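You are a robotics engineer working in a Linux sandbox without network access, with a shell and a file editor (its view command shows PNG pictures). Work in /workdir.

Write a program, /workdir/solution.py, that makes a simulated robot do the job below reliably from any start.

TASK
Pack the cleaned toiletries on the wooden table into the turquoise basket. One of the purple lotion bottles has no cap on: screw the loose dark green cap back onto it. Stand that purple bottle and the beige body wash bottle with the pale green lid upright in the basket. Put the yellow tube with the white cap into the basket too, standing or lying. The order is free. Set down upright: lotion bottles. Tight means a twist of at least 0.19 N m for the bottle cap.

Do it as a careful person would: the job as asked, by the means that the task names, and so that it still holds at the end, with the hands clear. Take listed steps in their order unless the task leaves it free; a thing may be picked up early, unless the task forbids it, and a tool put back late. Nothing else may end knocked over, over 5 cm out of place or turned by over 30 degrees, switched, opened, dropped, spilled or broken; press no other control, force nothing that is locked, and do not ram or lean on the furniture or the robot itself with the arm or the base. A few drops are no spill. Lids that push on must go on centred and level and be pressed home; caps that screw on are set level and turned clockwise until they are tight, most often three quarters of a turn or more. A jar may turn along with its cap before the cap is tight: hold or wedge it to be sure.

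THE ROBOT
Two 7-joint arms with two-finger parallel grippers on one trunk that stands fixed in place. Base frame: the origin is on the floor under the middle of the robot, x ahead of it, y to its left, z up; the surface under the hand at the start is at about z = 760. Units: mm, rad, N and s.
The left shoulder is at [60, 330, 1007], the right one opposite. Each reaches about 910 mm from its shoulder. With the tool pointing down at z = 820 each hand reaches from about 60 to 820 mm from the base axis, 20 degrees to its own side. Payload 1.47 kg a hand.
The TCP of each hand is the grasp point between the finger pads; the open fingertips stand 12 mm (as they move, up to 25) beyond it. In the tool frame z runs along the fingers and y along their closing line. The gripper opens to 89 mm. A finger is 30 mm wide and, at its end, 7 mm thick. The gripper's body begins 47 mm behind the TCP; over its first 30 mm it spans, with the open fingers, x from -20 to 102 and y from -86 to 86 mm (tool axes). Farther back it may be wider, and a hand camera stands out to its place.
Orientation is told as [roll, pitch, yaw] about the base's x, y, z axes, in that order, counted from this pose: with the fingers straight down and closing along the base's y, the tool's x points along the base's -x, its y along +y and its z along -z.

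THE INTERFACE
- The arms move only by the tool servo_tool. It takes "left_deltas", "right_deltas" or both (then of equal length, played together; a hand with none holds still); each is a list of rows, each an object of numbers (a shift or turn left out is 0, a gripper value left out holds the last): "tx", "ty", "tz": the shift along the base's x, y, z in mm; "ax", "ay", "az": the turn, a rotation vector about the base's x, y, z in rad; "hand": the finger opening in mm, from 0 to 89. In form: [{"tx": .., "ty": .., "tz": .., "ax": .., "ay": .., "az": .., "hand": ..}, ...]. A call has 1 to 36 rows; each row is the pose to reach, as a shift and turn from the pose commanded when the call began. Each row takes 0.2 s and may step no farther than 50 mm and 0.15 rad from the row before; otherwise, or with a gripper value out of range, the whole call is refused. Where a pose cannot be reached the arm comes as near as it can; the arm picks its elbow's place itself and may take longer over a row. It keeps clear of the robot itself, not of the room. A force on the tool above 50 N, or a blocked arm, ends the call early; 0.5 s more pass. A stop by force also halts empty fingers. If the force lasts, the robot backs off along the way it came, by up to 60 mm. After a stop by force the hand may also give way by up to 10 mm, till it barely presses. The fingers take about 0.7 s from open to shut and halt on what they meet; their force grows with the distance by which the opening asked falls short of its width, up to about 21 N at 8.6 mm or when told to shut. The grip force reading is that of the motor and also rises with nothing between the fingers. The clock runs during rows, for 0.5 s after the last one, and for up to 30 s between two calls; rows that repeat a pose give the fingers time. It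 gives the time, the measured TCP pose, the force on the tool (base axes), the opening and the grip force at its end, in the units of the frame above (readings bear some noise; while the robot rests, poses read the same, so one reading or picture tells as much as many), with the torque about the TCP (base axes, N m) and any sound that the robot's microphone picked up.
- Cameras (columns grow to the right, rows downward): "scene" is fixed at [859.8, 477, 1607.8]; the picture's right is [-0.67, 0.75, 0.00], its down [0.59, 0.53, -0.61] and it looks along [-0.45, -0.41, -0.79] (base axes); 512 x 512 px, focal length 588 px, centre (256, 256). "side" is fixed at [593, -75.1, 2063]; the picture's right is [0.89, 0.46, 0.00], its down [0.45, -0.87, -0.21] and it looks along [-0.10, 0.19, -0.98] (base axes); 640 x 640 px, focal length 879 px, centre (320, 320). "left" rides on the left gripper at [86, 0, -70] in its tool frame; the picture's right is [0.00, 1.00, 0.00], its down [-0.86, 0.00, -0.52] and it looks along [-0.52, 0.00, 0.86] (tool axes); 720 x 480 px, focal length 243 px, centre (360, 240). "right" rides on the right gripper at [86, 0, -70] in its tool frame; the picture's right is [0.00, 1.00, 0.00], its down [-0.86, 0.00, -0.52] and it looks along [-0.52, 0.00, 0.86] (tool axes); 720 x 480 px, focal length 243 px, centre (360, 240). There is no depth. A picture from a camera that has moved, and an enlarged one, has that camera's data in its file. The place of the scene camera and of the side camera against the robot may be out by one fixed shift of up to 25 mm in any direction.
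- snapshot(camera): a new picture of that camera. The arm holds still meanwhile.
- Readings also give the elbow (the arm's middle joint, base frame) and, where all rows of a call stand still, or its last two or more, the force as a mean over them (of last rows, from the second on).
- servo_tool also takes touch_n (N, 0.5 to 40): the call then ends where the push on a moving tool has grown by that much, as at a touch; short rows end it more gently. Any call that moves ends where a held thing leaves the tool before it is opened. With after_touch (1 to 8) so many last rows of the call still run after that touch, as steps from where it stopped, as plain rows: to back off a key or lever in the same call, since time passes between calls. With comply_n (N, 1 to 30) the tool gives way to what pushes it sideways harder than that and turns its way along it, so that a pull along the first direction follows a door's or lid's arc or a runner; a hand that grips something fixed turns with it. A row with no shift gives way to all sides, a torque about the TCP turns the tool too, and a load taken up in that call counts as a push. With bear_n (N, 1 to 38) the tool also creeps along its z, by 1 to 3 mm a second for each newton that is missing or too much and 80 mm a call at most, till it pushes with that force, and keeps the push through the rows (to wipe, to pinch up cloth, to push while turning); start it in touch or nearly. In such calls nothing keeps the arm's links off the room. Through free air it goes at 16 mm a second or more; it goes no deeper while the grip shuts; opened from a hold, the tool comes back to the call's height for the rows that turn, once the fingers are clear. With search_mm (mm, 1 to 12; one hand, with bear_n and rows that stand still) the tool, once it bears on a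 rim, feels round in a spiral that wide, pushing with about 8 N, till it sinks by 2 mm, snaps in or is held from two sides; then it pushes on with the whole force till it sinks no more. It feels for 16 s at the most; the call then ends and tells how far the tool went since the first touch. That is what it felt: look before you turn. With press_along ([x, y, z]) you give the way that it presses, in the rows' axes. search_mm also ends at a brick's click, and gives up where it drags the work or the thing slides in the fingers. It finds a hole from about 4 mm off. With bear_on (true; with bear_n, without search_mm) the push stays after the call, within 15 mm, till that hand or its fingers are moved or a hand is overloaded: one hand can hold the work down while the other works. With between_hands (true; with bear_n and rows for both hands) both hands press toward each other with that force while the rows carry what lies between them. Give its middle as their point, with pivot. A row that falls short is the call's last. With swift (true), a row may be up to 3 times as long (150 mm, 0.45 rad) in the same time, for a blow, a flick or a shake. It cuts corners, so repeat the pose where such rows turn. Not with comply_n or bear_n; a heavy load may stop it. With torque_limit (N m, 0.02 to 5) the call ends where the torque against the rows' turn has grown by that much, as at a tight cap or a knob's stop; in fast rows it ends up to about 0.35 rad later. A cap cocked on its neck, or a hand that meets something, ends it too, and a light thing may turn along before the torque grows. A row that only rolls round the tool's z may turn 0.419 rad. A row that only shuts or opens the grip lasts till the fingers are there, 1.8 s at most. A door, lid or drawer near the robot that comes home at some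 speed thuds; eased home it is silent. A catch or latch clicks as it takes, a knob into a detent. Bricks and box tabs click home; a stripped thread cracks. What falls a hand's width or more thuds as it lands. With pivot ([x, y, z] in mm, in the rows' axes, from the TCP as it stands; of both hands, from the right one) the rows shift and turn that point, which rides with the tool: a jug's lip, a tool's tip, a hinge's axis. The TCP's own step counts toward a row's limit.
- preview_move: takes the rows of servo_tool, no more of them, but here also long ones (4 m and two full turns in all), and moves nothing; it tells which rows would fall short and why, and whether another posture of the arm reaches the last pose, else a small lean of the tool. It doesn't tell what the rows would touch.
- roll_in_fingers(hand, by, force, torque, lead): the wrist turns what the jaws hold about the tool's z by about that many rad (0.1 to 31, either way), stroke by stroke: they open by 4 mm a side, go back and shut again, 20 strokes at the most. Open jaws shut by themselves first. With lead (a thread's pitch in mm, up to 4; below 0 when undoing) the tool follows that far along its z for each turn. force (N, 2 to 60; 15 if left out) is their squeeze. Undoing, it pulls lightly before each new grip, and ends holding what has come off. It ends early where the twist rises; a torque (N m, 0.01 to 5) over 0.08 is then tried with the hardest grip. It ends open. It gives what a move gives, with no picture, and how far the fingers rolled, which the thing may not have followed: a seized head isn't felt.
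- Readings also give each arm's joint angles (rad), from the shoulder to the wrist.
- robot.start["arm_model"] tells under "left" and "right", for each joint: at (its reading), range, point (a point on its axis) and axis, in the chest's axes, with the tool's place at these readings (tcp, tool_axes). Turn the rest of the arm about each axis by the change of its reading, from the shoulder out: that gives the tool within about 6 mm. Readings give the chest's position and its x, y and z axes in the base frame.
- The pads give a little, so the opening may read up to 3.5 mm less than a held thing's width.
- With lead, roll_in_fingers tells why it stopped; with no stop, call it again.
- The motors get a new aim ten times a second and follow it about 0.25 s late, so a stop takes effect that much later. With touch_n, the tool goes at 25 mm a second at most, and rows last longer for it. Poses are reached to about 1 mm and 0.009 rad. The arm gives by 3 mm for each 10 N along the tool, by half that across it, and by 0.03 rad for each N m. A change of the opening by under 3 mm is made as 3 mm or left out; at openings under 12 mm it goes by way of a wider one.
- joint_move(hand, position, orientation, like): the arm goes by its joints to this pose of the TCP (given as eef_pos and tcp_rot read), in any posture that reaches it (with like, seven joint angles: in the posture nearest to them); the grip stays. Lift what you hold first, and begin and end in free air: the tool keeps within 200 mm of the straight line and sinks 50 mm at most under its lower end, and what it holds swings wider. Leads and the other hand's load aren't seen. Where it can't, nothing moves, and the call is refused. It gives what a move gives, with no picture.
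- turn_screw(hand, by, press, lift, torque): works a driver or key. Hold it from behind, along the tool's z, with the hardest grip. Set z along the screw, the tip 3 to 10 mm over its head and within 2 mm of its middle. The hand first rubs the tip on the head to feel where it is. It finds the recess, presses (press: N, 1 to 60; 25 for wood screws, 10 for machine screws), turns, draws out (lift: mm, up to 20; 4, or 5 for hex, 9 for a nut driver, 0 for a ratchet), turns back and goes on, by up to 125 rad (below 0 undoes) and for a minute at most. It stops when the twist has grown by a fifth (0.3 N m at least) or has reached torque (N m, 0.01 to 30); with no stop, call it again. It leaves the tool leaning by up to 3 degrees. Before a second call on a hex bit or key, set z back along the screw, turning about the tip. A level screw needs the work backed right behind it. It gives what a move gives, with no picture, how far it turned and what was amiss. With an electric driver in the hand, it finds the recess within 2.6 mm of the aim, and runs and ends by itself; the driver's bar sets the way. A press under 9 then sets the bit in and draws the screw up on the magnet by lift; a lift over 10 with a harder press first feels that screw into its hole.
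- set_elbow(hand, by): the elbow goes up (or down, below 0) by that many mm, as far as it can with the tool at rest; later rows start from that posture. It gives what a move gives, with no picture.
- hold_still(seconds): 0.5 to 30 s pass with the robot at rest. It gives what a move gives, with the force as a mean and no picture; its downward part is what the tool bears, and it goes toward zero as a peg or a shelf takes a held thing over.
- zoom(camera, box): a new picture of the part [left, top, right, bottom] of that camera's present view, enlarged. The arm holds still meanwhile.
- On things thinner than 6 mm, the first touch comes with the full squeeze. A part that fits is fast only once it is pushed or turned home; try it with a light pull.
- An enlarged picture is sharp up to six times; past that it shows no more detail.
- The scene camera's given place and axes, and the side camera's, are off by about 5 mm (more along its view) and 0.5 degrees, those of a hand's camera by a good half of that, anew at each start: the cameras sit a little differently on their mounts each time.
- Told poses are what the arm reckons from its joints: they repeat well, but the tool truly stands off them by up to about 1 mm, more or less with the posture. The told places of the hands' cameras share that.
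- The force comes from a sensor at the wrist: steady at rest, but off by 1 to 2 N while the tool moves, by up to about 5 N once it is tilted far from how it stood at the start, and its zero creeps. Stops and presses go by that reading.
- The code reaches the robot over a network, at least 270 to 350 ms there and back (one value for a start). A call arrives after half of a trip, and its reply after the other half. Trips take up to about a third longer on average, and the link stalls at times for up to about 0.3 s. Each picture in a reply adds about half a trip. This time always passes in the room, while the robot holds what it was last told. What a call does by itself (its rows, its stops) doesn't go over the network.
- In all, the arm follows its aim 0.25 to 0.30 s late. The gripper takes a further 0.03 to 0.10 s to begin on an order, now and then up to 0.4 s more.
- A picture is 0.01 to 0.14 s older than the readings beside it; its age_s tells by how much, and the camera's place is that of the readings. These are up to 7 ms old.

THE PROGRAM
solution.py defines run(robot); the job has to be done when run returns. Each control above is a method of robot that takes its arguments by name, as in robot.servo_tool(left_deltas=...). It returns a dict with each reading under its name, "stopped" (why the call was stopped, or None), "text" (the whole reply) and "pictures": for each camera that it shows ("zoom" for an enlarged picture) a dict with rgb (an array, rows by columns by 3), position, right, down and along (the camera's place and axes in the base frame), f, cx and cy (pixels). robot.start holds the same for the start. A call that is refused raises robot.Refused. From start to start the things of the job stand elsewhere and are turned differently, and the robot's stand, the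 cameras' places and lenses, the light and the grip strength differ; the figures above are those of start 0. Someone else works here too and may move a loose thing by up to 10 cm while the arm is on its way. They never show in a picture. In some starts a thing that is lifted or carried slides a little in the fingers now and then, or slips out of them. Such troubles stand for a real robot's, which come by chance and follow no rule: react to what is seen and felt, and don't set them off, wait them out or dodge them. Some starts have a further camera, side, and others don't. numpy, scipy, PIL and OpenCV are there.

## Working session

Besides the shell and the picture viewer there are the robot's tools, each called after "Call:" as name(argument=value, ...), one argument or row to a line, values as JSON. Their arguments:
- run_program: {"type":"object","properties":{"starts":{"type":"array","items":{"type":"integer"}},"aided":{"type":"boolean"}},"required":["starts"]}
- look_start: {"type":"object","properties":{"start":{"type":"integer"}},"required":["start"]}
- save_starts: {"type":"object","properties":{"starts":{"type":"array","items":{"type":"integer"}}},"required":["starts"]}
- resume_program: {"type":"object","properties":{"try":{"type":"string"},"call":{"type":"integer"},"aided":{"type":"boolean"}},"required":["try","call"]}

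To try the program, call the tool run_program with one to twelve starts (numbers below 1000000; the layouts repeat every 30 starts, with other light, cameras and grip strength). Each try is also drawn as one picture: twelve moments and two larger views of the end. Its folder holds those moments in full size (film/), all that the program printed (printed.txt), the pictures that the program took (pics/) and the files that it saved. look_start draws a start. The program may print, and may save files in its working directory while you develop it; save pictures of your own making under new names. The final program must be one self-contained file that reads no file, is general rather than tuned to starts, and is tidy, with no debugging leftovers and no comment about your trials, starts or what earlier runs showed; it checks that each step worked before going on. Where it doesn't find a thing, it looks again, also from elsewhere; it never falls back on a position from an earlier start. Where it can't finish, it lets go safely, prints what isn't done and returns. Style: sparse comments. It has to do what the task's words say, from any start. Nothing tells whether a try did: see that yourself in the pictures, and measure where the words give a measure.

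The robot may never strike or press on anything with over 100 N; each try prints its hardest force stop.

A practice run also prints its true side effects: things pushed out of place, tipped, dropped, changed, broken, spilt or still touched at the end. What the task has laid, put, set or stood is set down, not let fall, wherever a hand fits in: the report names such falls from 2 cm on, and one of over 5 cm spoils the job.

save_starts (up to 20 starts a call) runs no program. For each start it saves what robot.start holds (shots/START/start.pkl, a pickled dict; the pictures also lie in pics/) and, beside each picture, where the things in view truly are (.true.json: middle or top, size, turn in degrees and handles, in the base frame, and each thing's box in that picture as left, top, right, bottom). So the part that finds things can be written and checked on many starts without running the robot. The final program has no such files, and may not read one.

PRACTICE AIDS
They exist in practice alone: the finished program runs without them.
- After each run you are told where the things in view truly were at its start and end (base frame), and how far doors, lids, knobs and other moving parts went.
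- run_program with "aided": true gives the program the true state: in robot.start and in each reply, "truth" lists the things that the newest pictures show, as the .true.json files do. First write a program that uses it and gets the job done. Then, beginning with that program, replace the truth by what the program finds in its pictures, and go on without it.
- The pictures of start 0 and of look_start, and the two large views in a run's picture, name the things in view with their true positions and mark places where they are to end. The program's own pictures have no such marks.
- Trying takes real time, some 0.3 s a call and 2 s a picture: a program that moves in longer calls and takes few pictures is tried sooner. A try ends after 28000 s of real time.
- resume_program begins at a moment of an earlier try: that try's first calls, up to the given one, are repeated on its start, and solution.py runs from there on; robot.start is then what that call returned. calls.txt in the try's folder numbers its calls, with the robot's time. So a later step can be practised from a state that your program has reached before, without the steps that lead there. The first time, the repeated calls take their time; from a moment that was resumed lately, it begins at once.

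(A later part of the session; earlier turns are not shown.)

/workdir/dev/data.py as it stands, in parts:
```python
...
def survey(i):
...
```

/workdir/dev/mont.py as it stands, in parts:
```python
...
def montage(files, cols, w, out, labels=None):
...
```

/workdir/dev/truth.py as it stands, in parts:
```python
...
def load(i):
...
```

View /workdir/view/a.png

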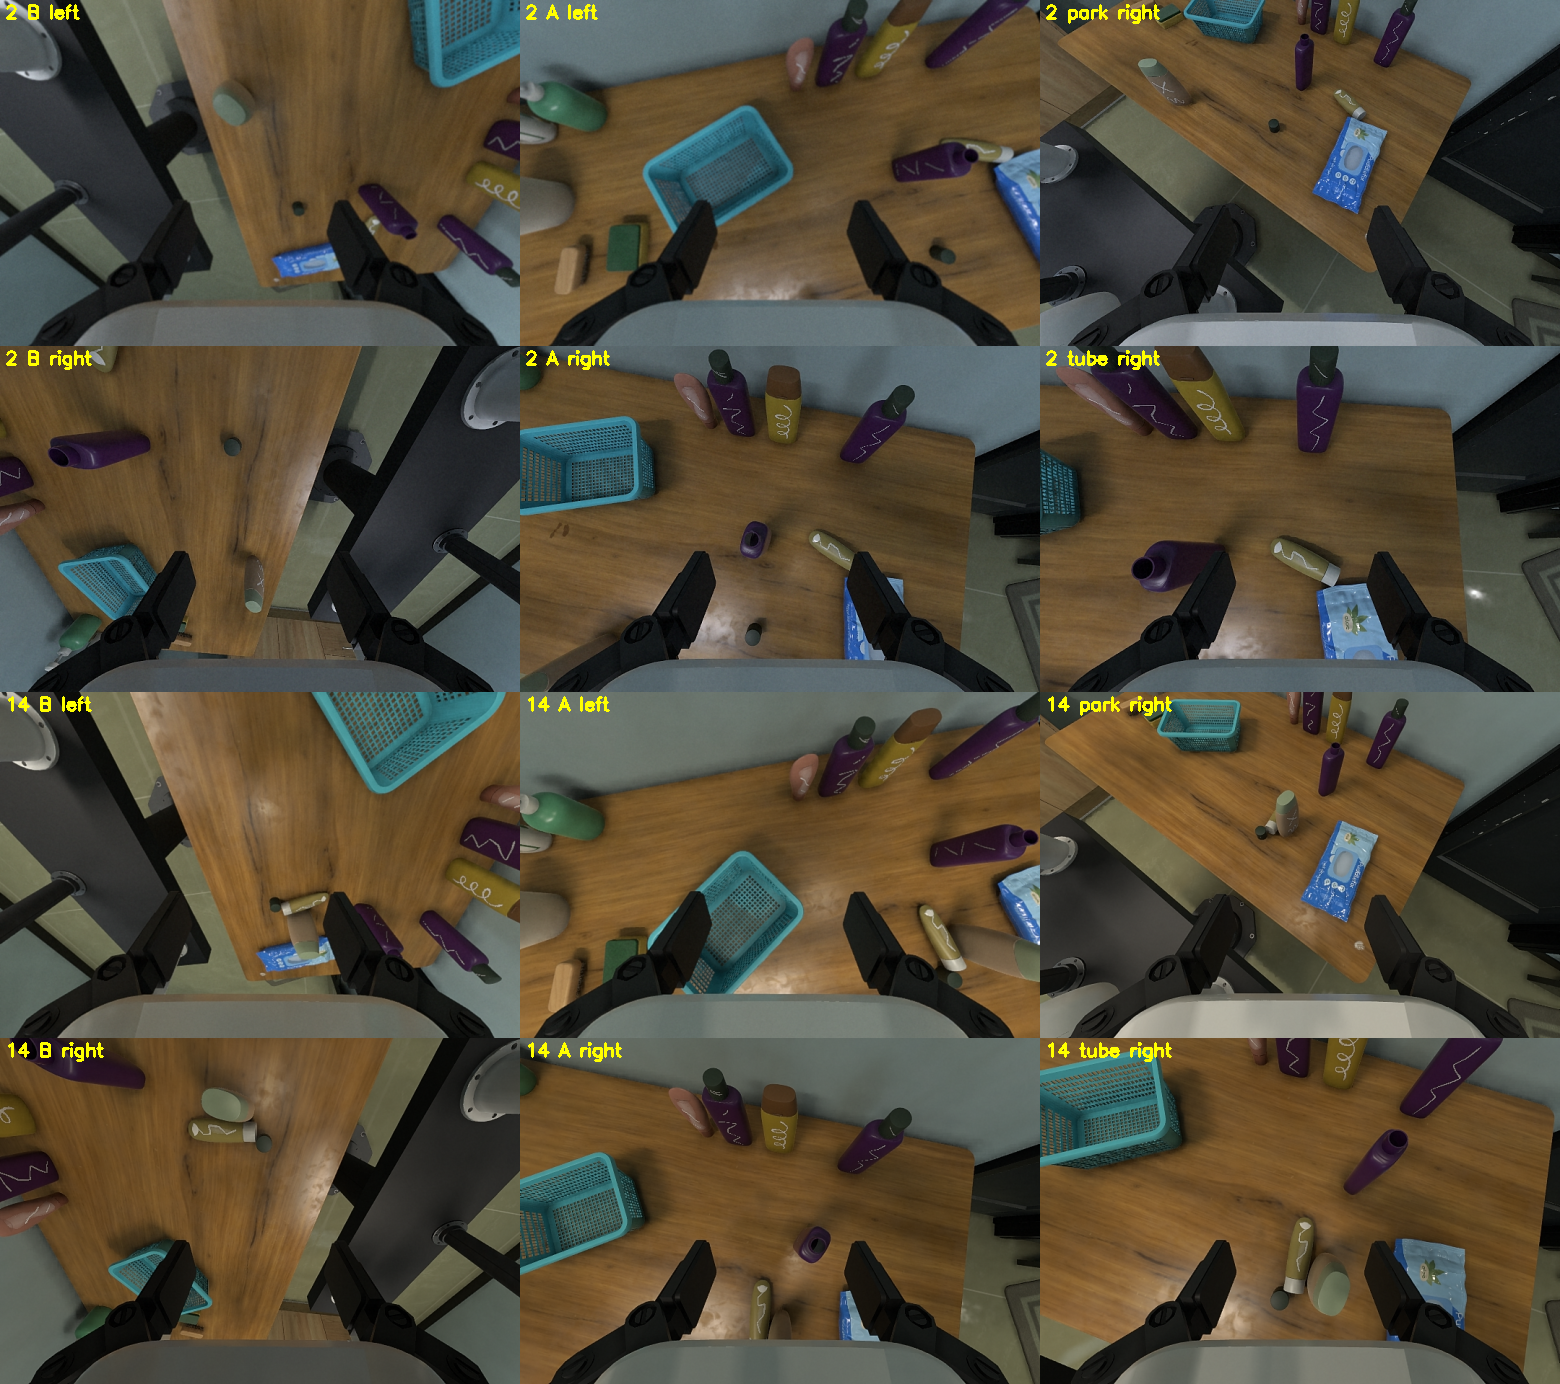

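```bash
cd /workdir; ls; ls dev runs view | head -80; cat dev/kin0.py; cat dev/lib0.py; cat dev/data.py dev/truth.py dev/mont.py
```

```text
dev
pics
runs
shots
solution.py
start0
view
dev:
__pycache__
data.py
kin0.py
lib0.py
mont.py
truth.py

runs:
003_start0
004_start0
005_start0
006_start1
006_start11
006_start13
006_start14
006_start17
006_start2
006_start26
006_start29
006_start3
006_start5
006_start6
006_start8

view:
a.png
b.png
lay.png
m_right.png
m_scene.png
m_side.png
import numpy as np
SH={'left':np.array([60.,330,1007]),'right':np.array([60.,-330,1007])}
SG={'left':np.array([-1,1,-1,1,-1,1,-1.]),'right':np.ones(7)}
LO=np.array([-3.054,-2.024,-3.054,-0.05,-3.054,-1.658,-3.054]); HI=np.array([3.054,2.059,3.054,3.159,3.054,3.106,3.054])
def Rz(a):
    c,s=np.cos(a),np.sin(a); o=np.zeros_like(c)
    return np.stack([c,-s,o,s,c,o,o,o,o+1],-1).reshape(np.shape(a)+(3,3))
def Ry(a):
    c,s=np.cos(a),np.sin(a); o=np.zeros_like(c)
    return np.stack([c,o,s,o,o+1,o,-s,o,c],-1).reshape(np.shape(a)+(3,3))
RT=np.diag([-1.,-1,1])
def fk(h,q):
    q=np.asarray(q)*SG[h]
    R3=Rz(q[...,0])@Ry(q[...,1])@Rz(q[...,2]); E=SH[h]+R3@[52.5,0,293]
    R4=R3@Ry(q[...,3]); W=E+R4@[-77.5,0,342.5]
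    R6=R4@Rz(q[...,4])@Ry(q[...,5]); p=W+R6@[-76,0,246.8]
    return p,R6@Rz(q[...,6])@RT,E,W
def ik(h,p,R,n=122):
    q7=np.linspace(-3.04,3.04,n)
    R6=R@RT@Rz(-q7); w=p-R6@[-76,0,246.8]-SH[h]; d=np.linalg.norm(w,axis=-1)
    L1,L2=297.67,351.16
    c=(d*d-L1*L1-L2*L2)/(2*L1*L2); ok=abs(c)<1
    q7,R6,w,d,c=q7[ok],R6[ok],w[ok],d[ok],c[ok]
    q4=np.arccos(c)+0.3998
    w3=Ry(q4)@[-77.5,0,342.5]+[52.5,0,293]; al=np.arctan2(w3[:,0],w3[:,2]); g=q4-al
    nn=w/d[:,None]; a6=R6[:,:,1]; na=(nn*a6).sum(-1); e1=a6-na[:,None]*nn; s=np.linalg.norm(e1,axis=-1); e1/=s[:,None]; e2=np.cross(nn,e1)
    cp=-na/np.tan(g)/s; out=[]
    for sg in(1,-1):
        sp=sg*np.sqrt(np.clip(1-cp*cp,0,1)); m=cp[:,None]*e1+sp[:,None]*e2
        R3=np.stack([m,np.cross(nn,m),nn],-1)@Ry(-al)
        Q=(R3@Ry(q4)).transpose(0,2,1)@R6
        q5=np.arctan2(-Q[:,0,1],Q[:,1,1]); q6=np.arctan2(-Q[:,2,0],Q[:,2,2]); q6=np.where(q6<-2.4,q6+2*np.pi,q6)
        for t in(1,-1):
            q2=t*np.arccos(np.clip(R3[:,2,2],-1,1)); q1=np.arctan2(t*R3[:,1,2],t*R3[:,0,2]); q3=np.arctan2(t*R3[:,2,1],-t*R3[:,2,0])
            q=np.stack([q1,q2,q3,q4,q5,q6,q7],-1)[abs(cp)<1]*SG[h]
            out.append(q[((q>LO)&(q<HI)).all(-1)])
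    return np.concatenate(out)
import numpy as np, pickle, time
from scipy.spatial.transform import Rotation as Rot
R0=np.diag([-1.,1,-1])
def rot(v): return Rot.from_rotvec(v).as_matrix()
def Rof(rpy): return Rot.from_euler('xyz',rpy).as_matrix()@R0
def rpy_of(R): return Rot.from_matrix(R@R0.T).as_euler('xyz')
def tool(yaw,tilt=0,roll=0):
    return rot([0,0,np.radians(yaw)])@rot([0,-np.radians(tilt),0])@R0@rot([0,0,np.radians(roll)])
def proj(c,P):
    d=np.asarray(P,float)-c['position']; z=d@c['along']
    return np.stack([c['cx']+c['f']*(d@c['right'])/z,c['cy']+c['f']*(d@c['down'])/z],-1)
class Bot:
    def __init__(s,robot):
        s.r=robot; s.last=robot.start; s.cmd={h:s.pose(h) for h in('left','right')}; s.pics=[]
    def pose(s,h): return np.array(s.last[h+'_eef_pos']),Rof(s.last[h+'_tcp_rot'])
    def rows(s,h,p,R,hand=None,step=30,astep=.12):
        p0,R0_=s.cmd[h]; w=Rot.from_matrix(R@R0_.T).as_rotvec(); d=np.asarray(p)-p0
        n=int(max(1,np.ceil(np.linalg.norm(d)/step),np.ceil(np.linalg.norm(w)/astep)))
        out=[]
        for k in range(1,n+1):
            r=dict(zip(('tx','ty','tz','ax','ay','az'),map(float,np.r_[d,w]*k/n)))
            if hand is not None: r['hand']=hand
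            out.append(r)
        return out
    def go(s,h,p,R=None,hand=None,step=30,astep=.12,**kw):
        if R is None: R=s.cmd[h][1]
        while True:
            rows=s.rows(h,p,R,hand,step,astep); more=len(rows)>36; rows=rows[:36]
            s.last=s.r.servo_tool(**{h+'_deltas':rows},**kw)
            r=rows[-1]; p0,Q=s.cmd[h]
            s.cmd[h]=(p0+[r['tx'],r['ty'],r['tz']],rot([r['ax'],r['ay'],r['az']])@Q)
            if s.last['stopped']:
                print('STOP',s.last['stopped']); s.cmd[h]=s.pose(h); break
            if not more: break
        return s.last
    def zoom(s,cam,P,half,tag=''):
        c=s.r.snapshot(camera=cam)['pictures'][cam]
        u,v=proj(c,P); r=half*c['f']/((np.asarray(P)-c['position'])@c['along'])
        H,W=c['rgb'].shape[:2]
        z=s.r.zoom(camera=cam,box=[int(max(0,u-r)),int(max(0,v-r)),int(min(W,u+r)),int(min(H,v+r))])
        s.pics.append((tag,c,z['pictures']['zoom'],{k:v for k,v in z.items() if k!='pictures'}))
        return z
from kin0 import *
def best_q(b,h,p,R):
    Q=ik(h,np.array(p,float),R); q0=np.array(b.last[h+'_joint angles'])
    if not len(Q): return None
    E=fk(h,Q)[2]
    c=np.abs(Q-q0).sum(1)*.3-E[:,2]/100+2*np.clip(.4-np.minimum(Q-LO,HI-Q).min(1),0,1)/.4
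    return Q[c.argmin()]
def jm(b,h,p,R):
    q=best_q(b,h,p,R)
    try:
        b.last=b.r.joint_move(hand=h,position=[float(x) for x in p],orientation=[float(x) for x in rpy_of(R)],like=None if q is None else [float(x) for x in q])
    except b.r.Refused as e:
        print('REFUSED',h,p,e); return False
    b.cmd[h]=(np.array(p,float),R)
    print('jm',h,np.round(p),np.round(q,2),b.last[h+'_joint angles'],b.last[h+'_eef_pos'],b.last['time_s'],b.last['stopped'],[l for l in b.last['text'].split('\n') if ':' not in l[:22]])
    return True
def look_pose(cam,target,up=(0,0,1)):
    a=np.array(target,float)-cam; a/=np.linalg.norm(a); r=np.cross(a,up); r/=np.linalg.norm(r); d=np.cross(a,r)
    C=np.array([[0,1,0],[-.857,0,-.515],[-.515,0,.857]])
    R=np.stack([r,d,a],1)@C
    R=Rot.from_matrix(R).as_matrix()
    return np.array(cam)-R@[86,0,-70],R
def say(tag,r,h,names=('slim lotion bottle','bottle cap')):
    ex=[l for l in r['text'].split('\n') if not l.startswith(('left_','right_','chest','time_s','left joints','right joints'))]
    print(tag,r.get('time_s'),r.get(h+'_eef_pos'),r.get(h+'_tcp_rot'),'F',r.get(h+'_ft_force'),'T',r.get(h+'_wrist_torque'),'o',r.get(h+'_opening'),r.get(h+'_grasp_force'),'|',r['stopped'],ex)
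    for t in r.get('truth',[]):
        if t['name'] in names and t['centre'][0]<900: print('      ',t['name'],t['centre'],t['yaw'],t['tilt'],{k:v for k,v in t.items() if k not in('name','centre','yaw','tilt','size','foot_top_z')})
def true(r,n): return [t for t in r['truth'] if t['name']==n][0]
def best_q(b,h,p,R):
    Q=ik(h,np.array(p,float),R)
    if not len(Q): return None
    c=Q[:,2]**2+.4*Q[:,4]**2+3*(np.clip(.5-np.minimum(Q-LO,HI-Q),0,1)**2).sum(1)/.25
    return Q[c.argmin()]
import pickle, glob, numpy as np, re
def survey(i):
    out,T=pickle.load(open(glob.glob(f'/workdir/runs/006_start{i}/survey.pkl')[0],'rb'))
    D={}
    for t in T:
        if t['name']=='bottle cap' and t['centre'][2]>800: continue
        D[t['name']]=t
    if 'bottle cap' not in D:
        w=D['wipes pack']['centre']; D['bottle cap']=dict(centre=[round((w[0]-37)/10)*10,round((w[1]+253)/10)*10,775],yaw=0,tilt=0)
    return out,D
SURVEYS=[1,2,3,5,6,8,11,13,14,17,26,29]
import pickle, json, numpy as np, glob
def load(i):
    s=pickle.load(open(f'/workdir/shots/{i}/start.pkl','rb'))
    T={}
    for f in sorted(glob.glob(f'/workdir/shots/{i}/pics/*.true.json')):
        for t in json.load(open(f))['things']:
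            if t['name']=='bottle cap' and t['centre'][2]>800: continue
            T[t['name']]=t
    return s,T
import sys, cv2, numpy as np
def montage(files, cols, w, out, labels=None):
    ims=[]
    for k,f in enumerate(files):
        im=cv2.imread(f) if isinstance(f,str) else f
        h=int(im.shape[0]*w/im.shape[1])
        im=cv2.resize(im,(w,h),interpolation=cv2.INTER_AREA if w<im.shape[1] else cv2.INTER_CUBIC)
        if labels: cv2.putText(im,str(labels[k]),(5,18),0,0.6,(0,255,255),2)
        ims.append(im)
    H=max(i.shape[0] for i in ims)
    ims=[np.pad(i,((0,H-i.shape[0]),(0,0),(0,0))) for i in ims]
    while len(ims)%cols: ims.append(np.zeros_like(ims[0]))
    cv2.imwrite(out,np.vstack([np.hstack(ims[i:i+cols]) for i in range(0,len(ims),cols)]))
```

```bash
cd /workdir; cat solution.py; cat shots/0/pics/*scene.true.json | head -c 3500; ls shots/0/pics; ls runs/005_start0; head -c 2500 runs/005_start0/printed.txt
```

```text
import sys; sys.path.insert(0,'/workdir/dev')
from lib0 import *
def run(robot):
    b=Bot(robot); out=[]; T={}
    def keep(r):
        for t in r.get('truth',[]): T[(t['name'],t.get('centre',[0,0,0])[2]>850 and round(t['centre'][1]/50))]=t
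    def snap(h,tag):
        r=robot.snapshot(camera=h); keep(r)
        out.append((tag,h,r['pictures'][h],{k:v for k,v in b.last.items() if k not in('pictures','truth')}))
    keep(robot.start)
    for h in('left','right'): out.append(('start',h,robot.start['pictures'][h],{k:v for k,v in robot.start.items() if k not in('pictures','truth','left','right','scene','side')}))
    S={'left':1,'right':-1}
    for h,s in S.items(): jm(b,h,[330,s*400,1130],tool(-s*35,50,180))
    for h,s in S.items():
        snap(h,'park')
        jm(b,h,[480,s*130,1080],tool(-s*90,0,0) if 0 else tool(s*80,0,180)); snap(h,'B')
        jm(b,h,[720,s*170,1070],tool(-s*12,38,180)); snap(h,'A')
        if h=='right':
            c=true(robot.start,'sun lotion tube')['centre']; d=np.array(c[:2])-SH[h][:2]; n=np.linalg.norm(d); d/=n
            jm(b,h,[*(SH[h][:2]+d*min(n,800)),1000],tool(np.degrees(np.arctan2(d[1],d[0])),40,180)); snap(h,'tube')
            c=[t for k,t in T.items() if k==('bottle cap',False)]
            if c: jm(b,h,[*c[0]['centre'][:2],970],tool(20,0,180)); snap(h,'cap')
        jm(b,h,[330,s*400,1130],tool(-s*35,50,180))
    pickle.dump((out,list(T.values())),open('survey.pkl','wb'))
{"time_s": 0.0, "things": [{"name": "slim lotion bottle", "centre": [654.0, 1.0, 840.0], "size": [61.0, 38.0, 160.0], "yaw": -61.0, "tilt": 0, "foot_top_z": [760.0, 920.0], "box": [85, 277, 141, 351]}, {"name": "basket", "top": [606.0, 342.0, 764.0], "size": [207.0, 129.0], "yaw": -73.0}, {"name": "body wash bottle", "centre": [530.0, 90.0, 821.0], "size": [75.0, 40.0, 123.0], "yaw": -55.0, "tilt": 0, "foot_top_z": [760.0, 883.0], "box": [189, 282, 238, 332]}, {"name": "sun lotion tube", "centre": [652.0, 154.0, 774.0], "size": [42.0, 35.0, 125.0], "yaw": 154.0, "tilt": 85, "foot_top_z": [748.0, 800.0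], "box": [170, 360, 212, 430]}, {"name": "plastic basket", "centre": [606.0, 342.0, 800.0], "size": [262.0, 184.0, 80.0], "yaw": -73.0, "tilt": 0, "foot_top_z": [760.0, 840.0], "box": [198, 352, 421, 512]}, {"name": "body wash bottle lid", "centre": [530.0, 90.0, 889.0], "handles": [[515.0, 80.0, 888.0]], "moves": "turns", "axis": [-0.58, 0.82, 0.0], "pivot": [544.0, 100.0, 877.0], "now": -0.0, "shut_open": [0.0, 150.0], "box": [191, 263, 233, 292]}, {"name": "bottle cap", "centre": [540.0, -100.0, 775.0], "size": [32.0, 32.0, 30.0], "yaw": -90.0, "tilt": 0, "foot_top_z": [760.0, 790.0], "box": [123, 248, 144, 273]}]}000_left.json
000_left.png
000_left.true.json
000_right.json
000_right.png
000_right.true.json
000_scene.json
000_scene.png
000_scene.true.json
000_side.json
000_side.png
000_side.true.json
calls.txt
film
film.png
pics
pics.pkl
printed.txt
solution.py
jm left [ 350  420 1100] [ 1.14 -1.08 -0.73  2.12 -0.66  1.89 -2.64] [1.121, -1.059, -0.723, 2.122, -0.649, 1.876, -2.655] [349.7, 418.5, 1100.0] 2.1 None []
jm right [654.   1. 980.] [ 0.57  0.9  -0.16  0.67  0.13  1.57  1.53] [0.586, 0.92, -0.223, 0.642, 0.176, 1.593, 1.517] [654.2, 1.2, 979.7] 7.6 None []
down 13.6 [653.9, 1.2, 886.2] [0.003, 0.0, 2.079] F [0.2, -0.1, 0.3] T [0.01, 0.01, 0.0] o 60.0 0.2 | None []
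       slim lotion bottle [654.0, 1.0, 840.0] -61.0 0 {}
       bottle cap [540.0, -100.0, 775.0] -90.0 0 {}
close 15.6 [653.7, 1.1, 886.0] [0.003, 0.0, 2.079] F [0.0, -0.3, 0.3] T [0.05, -0.02, 0.0] o 36.9 20.9 | None []
       slim lotion bottle [654.0, 1.0, 840.0] -61.0 0 {}
       bottle cap [540.0, -100.0, 775.0] -90.0 0 {}
lift 16.8 [654.1, 0.2, 906.0] [0.003, 0.0, 2.079] F [-0.4, -0.2, -0.8] T [0.02, -0.08, 0.01] o 36.9 20.7 | None []
       slim lotion bottle [654.0, 0.0, 860.0] -61.0 0 {}
       bottle cap [540.0, -100.0, 775.0] -90.0 0 {}
still 18.6 [654.0, 0.5, 906.0] [0.003, 0.0, 2.079] F [-0.5, -0.3, -1.1] T [0.04, -0.09, 0.0] o 36.9 20.7 | None []
       slim lotion bottle [654.0, 0.0, 860.0] -61.0 0 {}
       bottle cap [540.0, -100.0, 775.0] -90.0 0 {}
carry 20.2 [679.2, -108.8, 905.7] [-0.002, 0.0, 2.529] F [0.0, 0.4, -1.0] T [-0.04, 0.0, 0.0] o 36.9 21.1 | None []
       slim lotion bottle [680.0, -109.0, 860.0] -36.0 0 {}
       bottle cap [540.0, -100.0, 775.0] -90.0 0 {}
STOP stopped in row 1 (right hand): the force on the tool changed by as much as was asked; the commanded pose now lies on the row's line, as far along as the tool got
set 22.2 [680.3, -110.3, 886.0] [-0.002, 0.003, 2.527] F [-0.1, -0.6, 0.2] T [0.08, -0.06, 0.02] o 36.9 20.7 | stopped in row 1 (right hand): the force on the tool changed by as much as was asked; the commanded pose now lies on the row's line, as far along as the tool got ["stopped in row 1 (right hand): the force on the tool changed by as much as was asked; the commanded pose now lies on the row's line, as far along as the tool got"]
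       slim lotion bottle [681.0, -110.0, 840.0] -36.0 0 {}
       bottle cap [540.0, -100.0, 775.0] -90.0 0 {}
open 23.8 [679.7, -109.9, 886.0] [0.005, -0.007, 2.536] F [-0.3, -0.3, 0.0] T [0.04, -0.05, -0.01] o 59.6 0.1 | None []
       slim lotion bottle [681.0, -110.0, 840.0] -36.0 0 {}
       bottle cap [540.0, -100.0, 775.0] -90.0 0 {}
down 34.2 [539.8, -99.7, 792.1] [0.003, -0.003, -1.567] F [-0.1, -0.1, 0.0] T [0.0, -0.02, -0.01] o 54.5 0.1 | None []
    
```

View /workdir/view/lay.png

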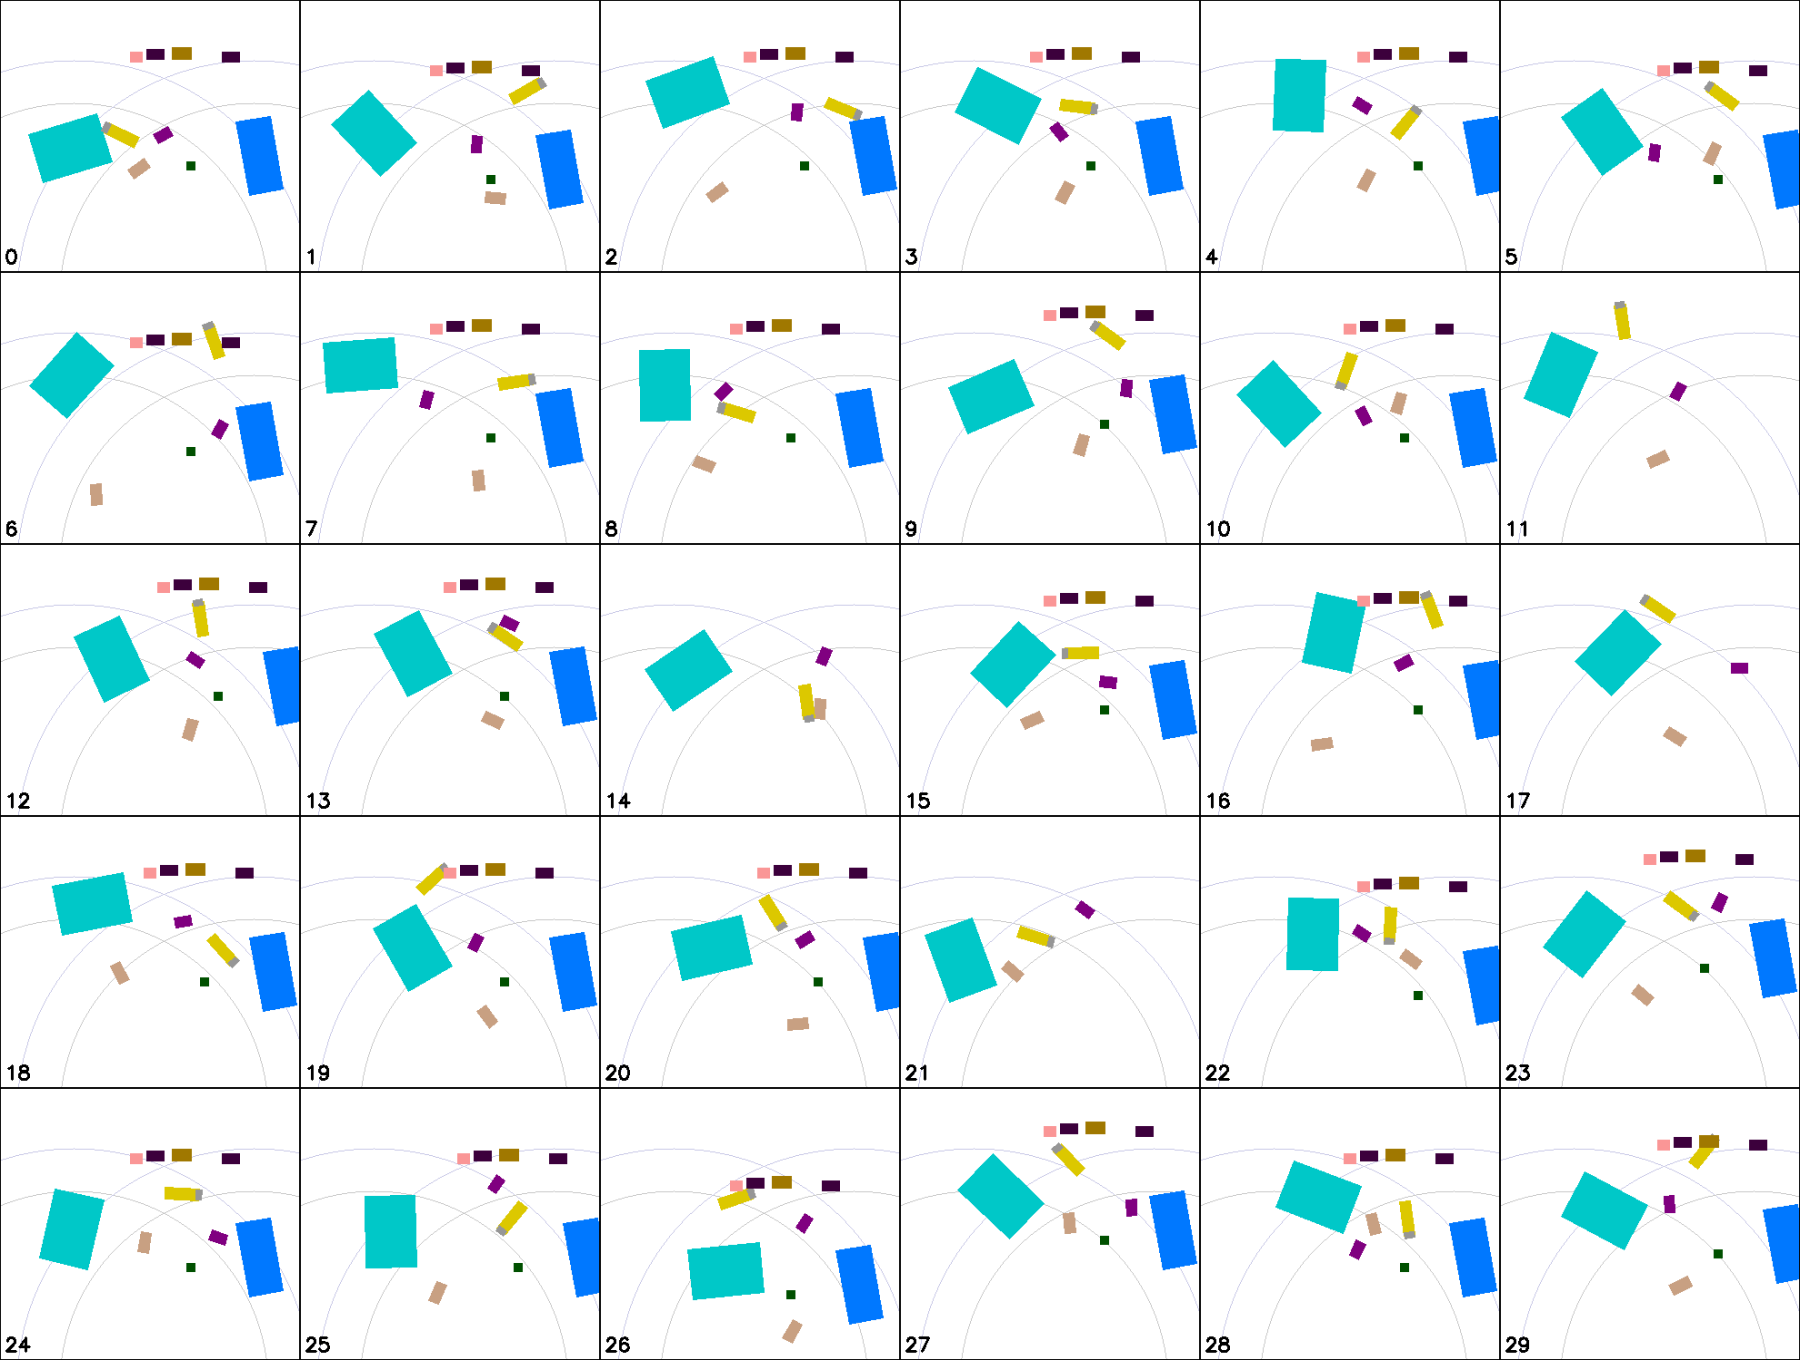

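View /workdir/start0/pics/000_side.png

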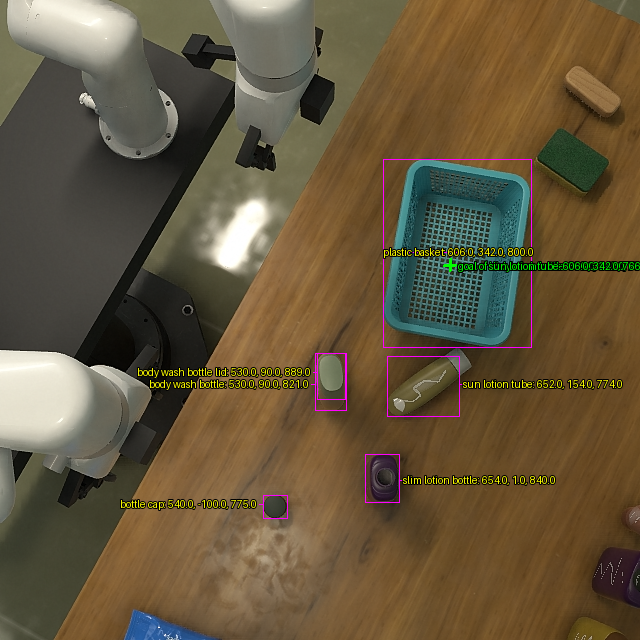

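```bash
cd /workdir; cat > /tmp/t.py <<'E'
import sys; sys.path.insert(0,'dev')
from truth import *
for i in range(30):
    s,T=load(i)
    f=lambda n:('%4d %4d %4d'%(T[n]['centre'][0],T[n]['centre'][1],T[n]['yaw'])) if n in T else '   ?    ?    ?'
    print('%2d'%i,'|bot',f('slim lotion bottle'),'|wash',f('body wash bottle'),'|tube',f('sun lotion tube'),'|cap',f('bottle cap')[:9],'|bask',f('plastic basket'), 'side' if 'side' in s['pictures'] else '')
E
python /tmp/t.py
```

```text
 0 |bot  654    1  -61 |wash  530   90  -55 |tube  652  154  154 |cap  540 -100 |bask  606  342  -73 side
 1 |bot  619  -48   -2 |wash  422 -117   86 |tube  815 -231   29 |cap  490 -100 |bask  659  327 -137 side
 2 |bot  738 -123  176 |wash  443  170  -53 |tube  750 -287  -22 |cap  540 -150 |bask  811  278  110 side
 3 |bot  665   17   39 |wash  441   -5  151 |tube  757  -51   -7 |cap  540 -100 |bask  761  240 -117 side
 4 |bot  762    5   57 |wash  486  -11  153 |tube  697 -154   51 |cap  540 -200 |bask  799  235  178 side
 5 |bot  588   34  173 |wash  585 -179  155 |tube  795 -216  143 |cap  490 -200 |bask  665  224 -145 side
 6 |bot  571 -206  -29 |wash  332  246    4 |tube  893 -184  109 |cap  490 -100 |bask  769  337  138 side
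 7 |bot  680  136  164 |wash  384  -56 -175 |tube  746 -189    8 |cap  540 -100 |bask  807  378   94 side
 8 |bot  710  147  135 |wash  444  218 -111 |tube  633   95  164 |cap  540 -100 |bask  733  362    1 side
 9 |bot  722 -231  174 |wash  514  -66  163 |tube  914 -165  144 |cap    ?    ? |bask  692  266  -67 side
10 |bot  621    0 -153 |wash  668 -129  -16 |tube  789   62 -110 |cap  540 -150 |bask  665  310   43 side
11 |bot  710  -53  -30 |wash  462   21  -68 |tube  967  151   98 |cap    ?    ? |bask  771  377  157 side
12 |bot  724 -116 -123 |wash  468  -97  -17 |tube  873 -136   99 |cap  590 -200 |bask  727  190 -155 side
13 |bot  857 -168   65 |wash  502 -107   66 |tube  807 -156  146 |cap  590 -150 |bask  746  186 -152 side
14 |bot  736 -222  159 |wash  543 -206   -4 |tube  569 -158  -82 |cap    ?    ? |bask  686  276  -56 side
15 |bot  642 -163  -96 |wash  502  115  114 |tube  749  -67 -179 |cap  540 -150 |bask  708  186  -43 side
16 |bot  713 -148  -63 |wash  414  153   99 |tube  904 -249  110 |cap  540 -200 |bask  823  109  -12 side
17 |bot  694 -279  -90 |wash  442  -41   57 |tube  910   18  146 |cap    ?    ? |bask  750  167  136 side
18 |bot  762  -71  100 |wash  574  161   27 |tube  659 -215  -48 |cap  540 -150 |bask  826  261  -79 side
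19 |bot  683  -45  -29 |wash  412  -88 -144 |tube  915  114   43 |cap  540 -150 |bask  666  188 -150 side
20 |bot  695 -152  -59 |wash  385 -126   93 |tube  796  -33  -58 |cap  540 -200 |bask  665  190  103 side
21 |bot  804  -78   52 |wash  579  188 -131 |tube  706  105  -18 |cap    ?    ? |bask  621  376   20 side
22 |bot  718    7   58 |wash  623 -173   53 |tube  751  -97  -92 |cap  490 -200 |bask  715  186  179 side
23 |bot  832 -206  -25 |wash  491   77   50 |tube  819  -61  -37 |cap  590 -150 |bask  715  290  -38 side
24 |bot  600 -201 -106 |wash  582   69  171 |tube  760  -67   -3 |cap  490 -100 |bask  631  337  167 side
25 |bot  796 -120  -36 |wash  397   95  158 |tube  672 -178 -129 |cap  490 -200 |bask  621  267 -179 side
26 |bot  652 -150  147 |wash  255 -106  -30 |tube  741  103   19 |cap  390 -100 |bask  476  137  -84 side
27 |bot  710 -249 -178 |wash  653  -22 -175 |tube  884  -20  134 |cap  590 -150 |bask  751  229   46 side
28 |bot  555   23  -24 |wash  651  -36 -166 |tube  671 -160  -83 |cap  490 -150 |bask  749  165   69 side
29 |bot  722  -22    3 |wash  424  -62  116 |tube  913 -146   52 |cap  540 -200 |bask  698  217   62 side
```

```bash
cd /workdir; rm -f view/a.png; cat > /tmp/t.py <<'E'
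import sys; sys.path.insert(0,'dev')
from data import *; from mont import *
ims=[];lab=[]
for i in (1,6,13,29):
    out,D=survey(i)
    for tag,h,p,r in out:
        if (tag,h) in(('A','right'),('B','right'),('A','left')):
            ims.append(p['rgb'][...,::-1].copy()); lab.append(f'{i} {tag} {h}')
montage(ims,3,640,'view/a.png',lab)
print(p.keys(), p['f'], r.keys())
E
python /tmp/t.py
```

```text
dict_keys(['position', 'right', 'down', 'along', 'f', 'cx', 'cy', 'age_s', 'rgb']) 243.0 dict_keys(['stopped', 'text', 'time_s', 'left_eef_pos', 'left_tcp_rot', 'left_ft_force', 'left_wrist_torque', 'left_opening', 'left_grasp_force', 'left_joint angles', 'left_elbow', 'right_eef_pos', 'right_tcp_rot', 'right_ft_force', 'right_wrist_torque', 'right_opening', 'right_grasp_force', 'right_joint angles', 'right_elbow', 'chest position', 'chest axes'])
```

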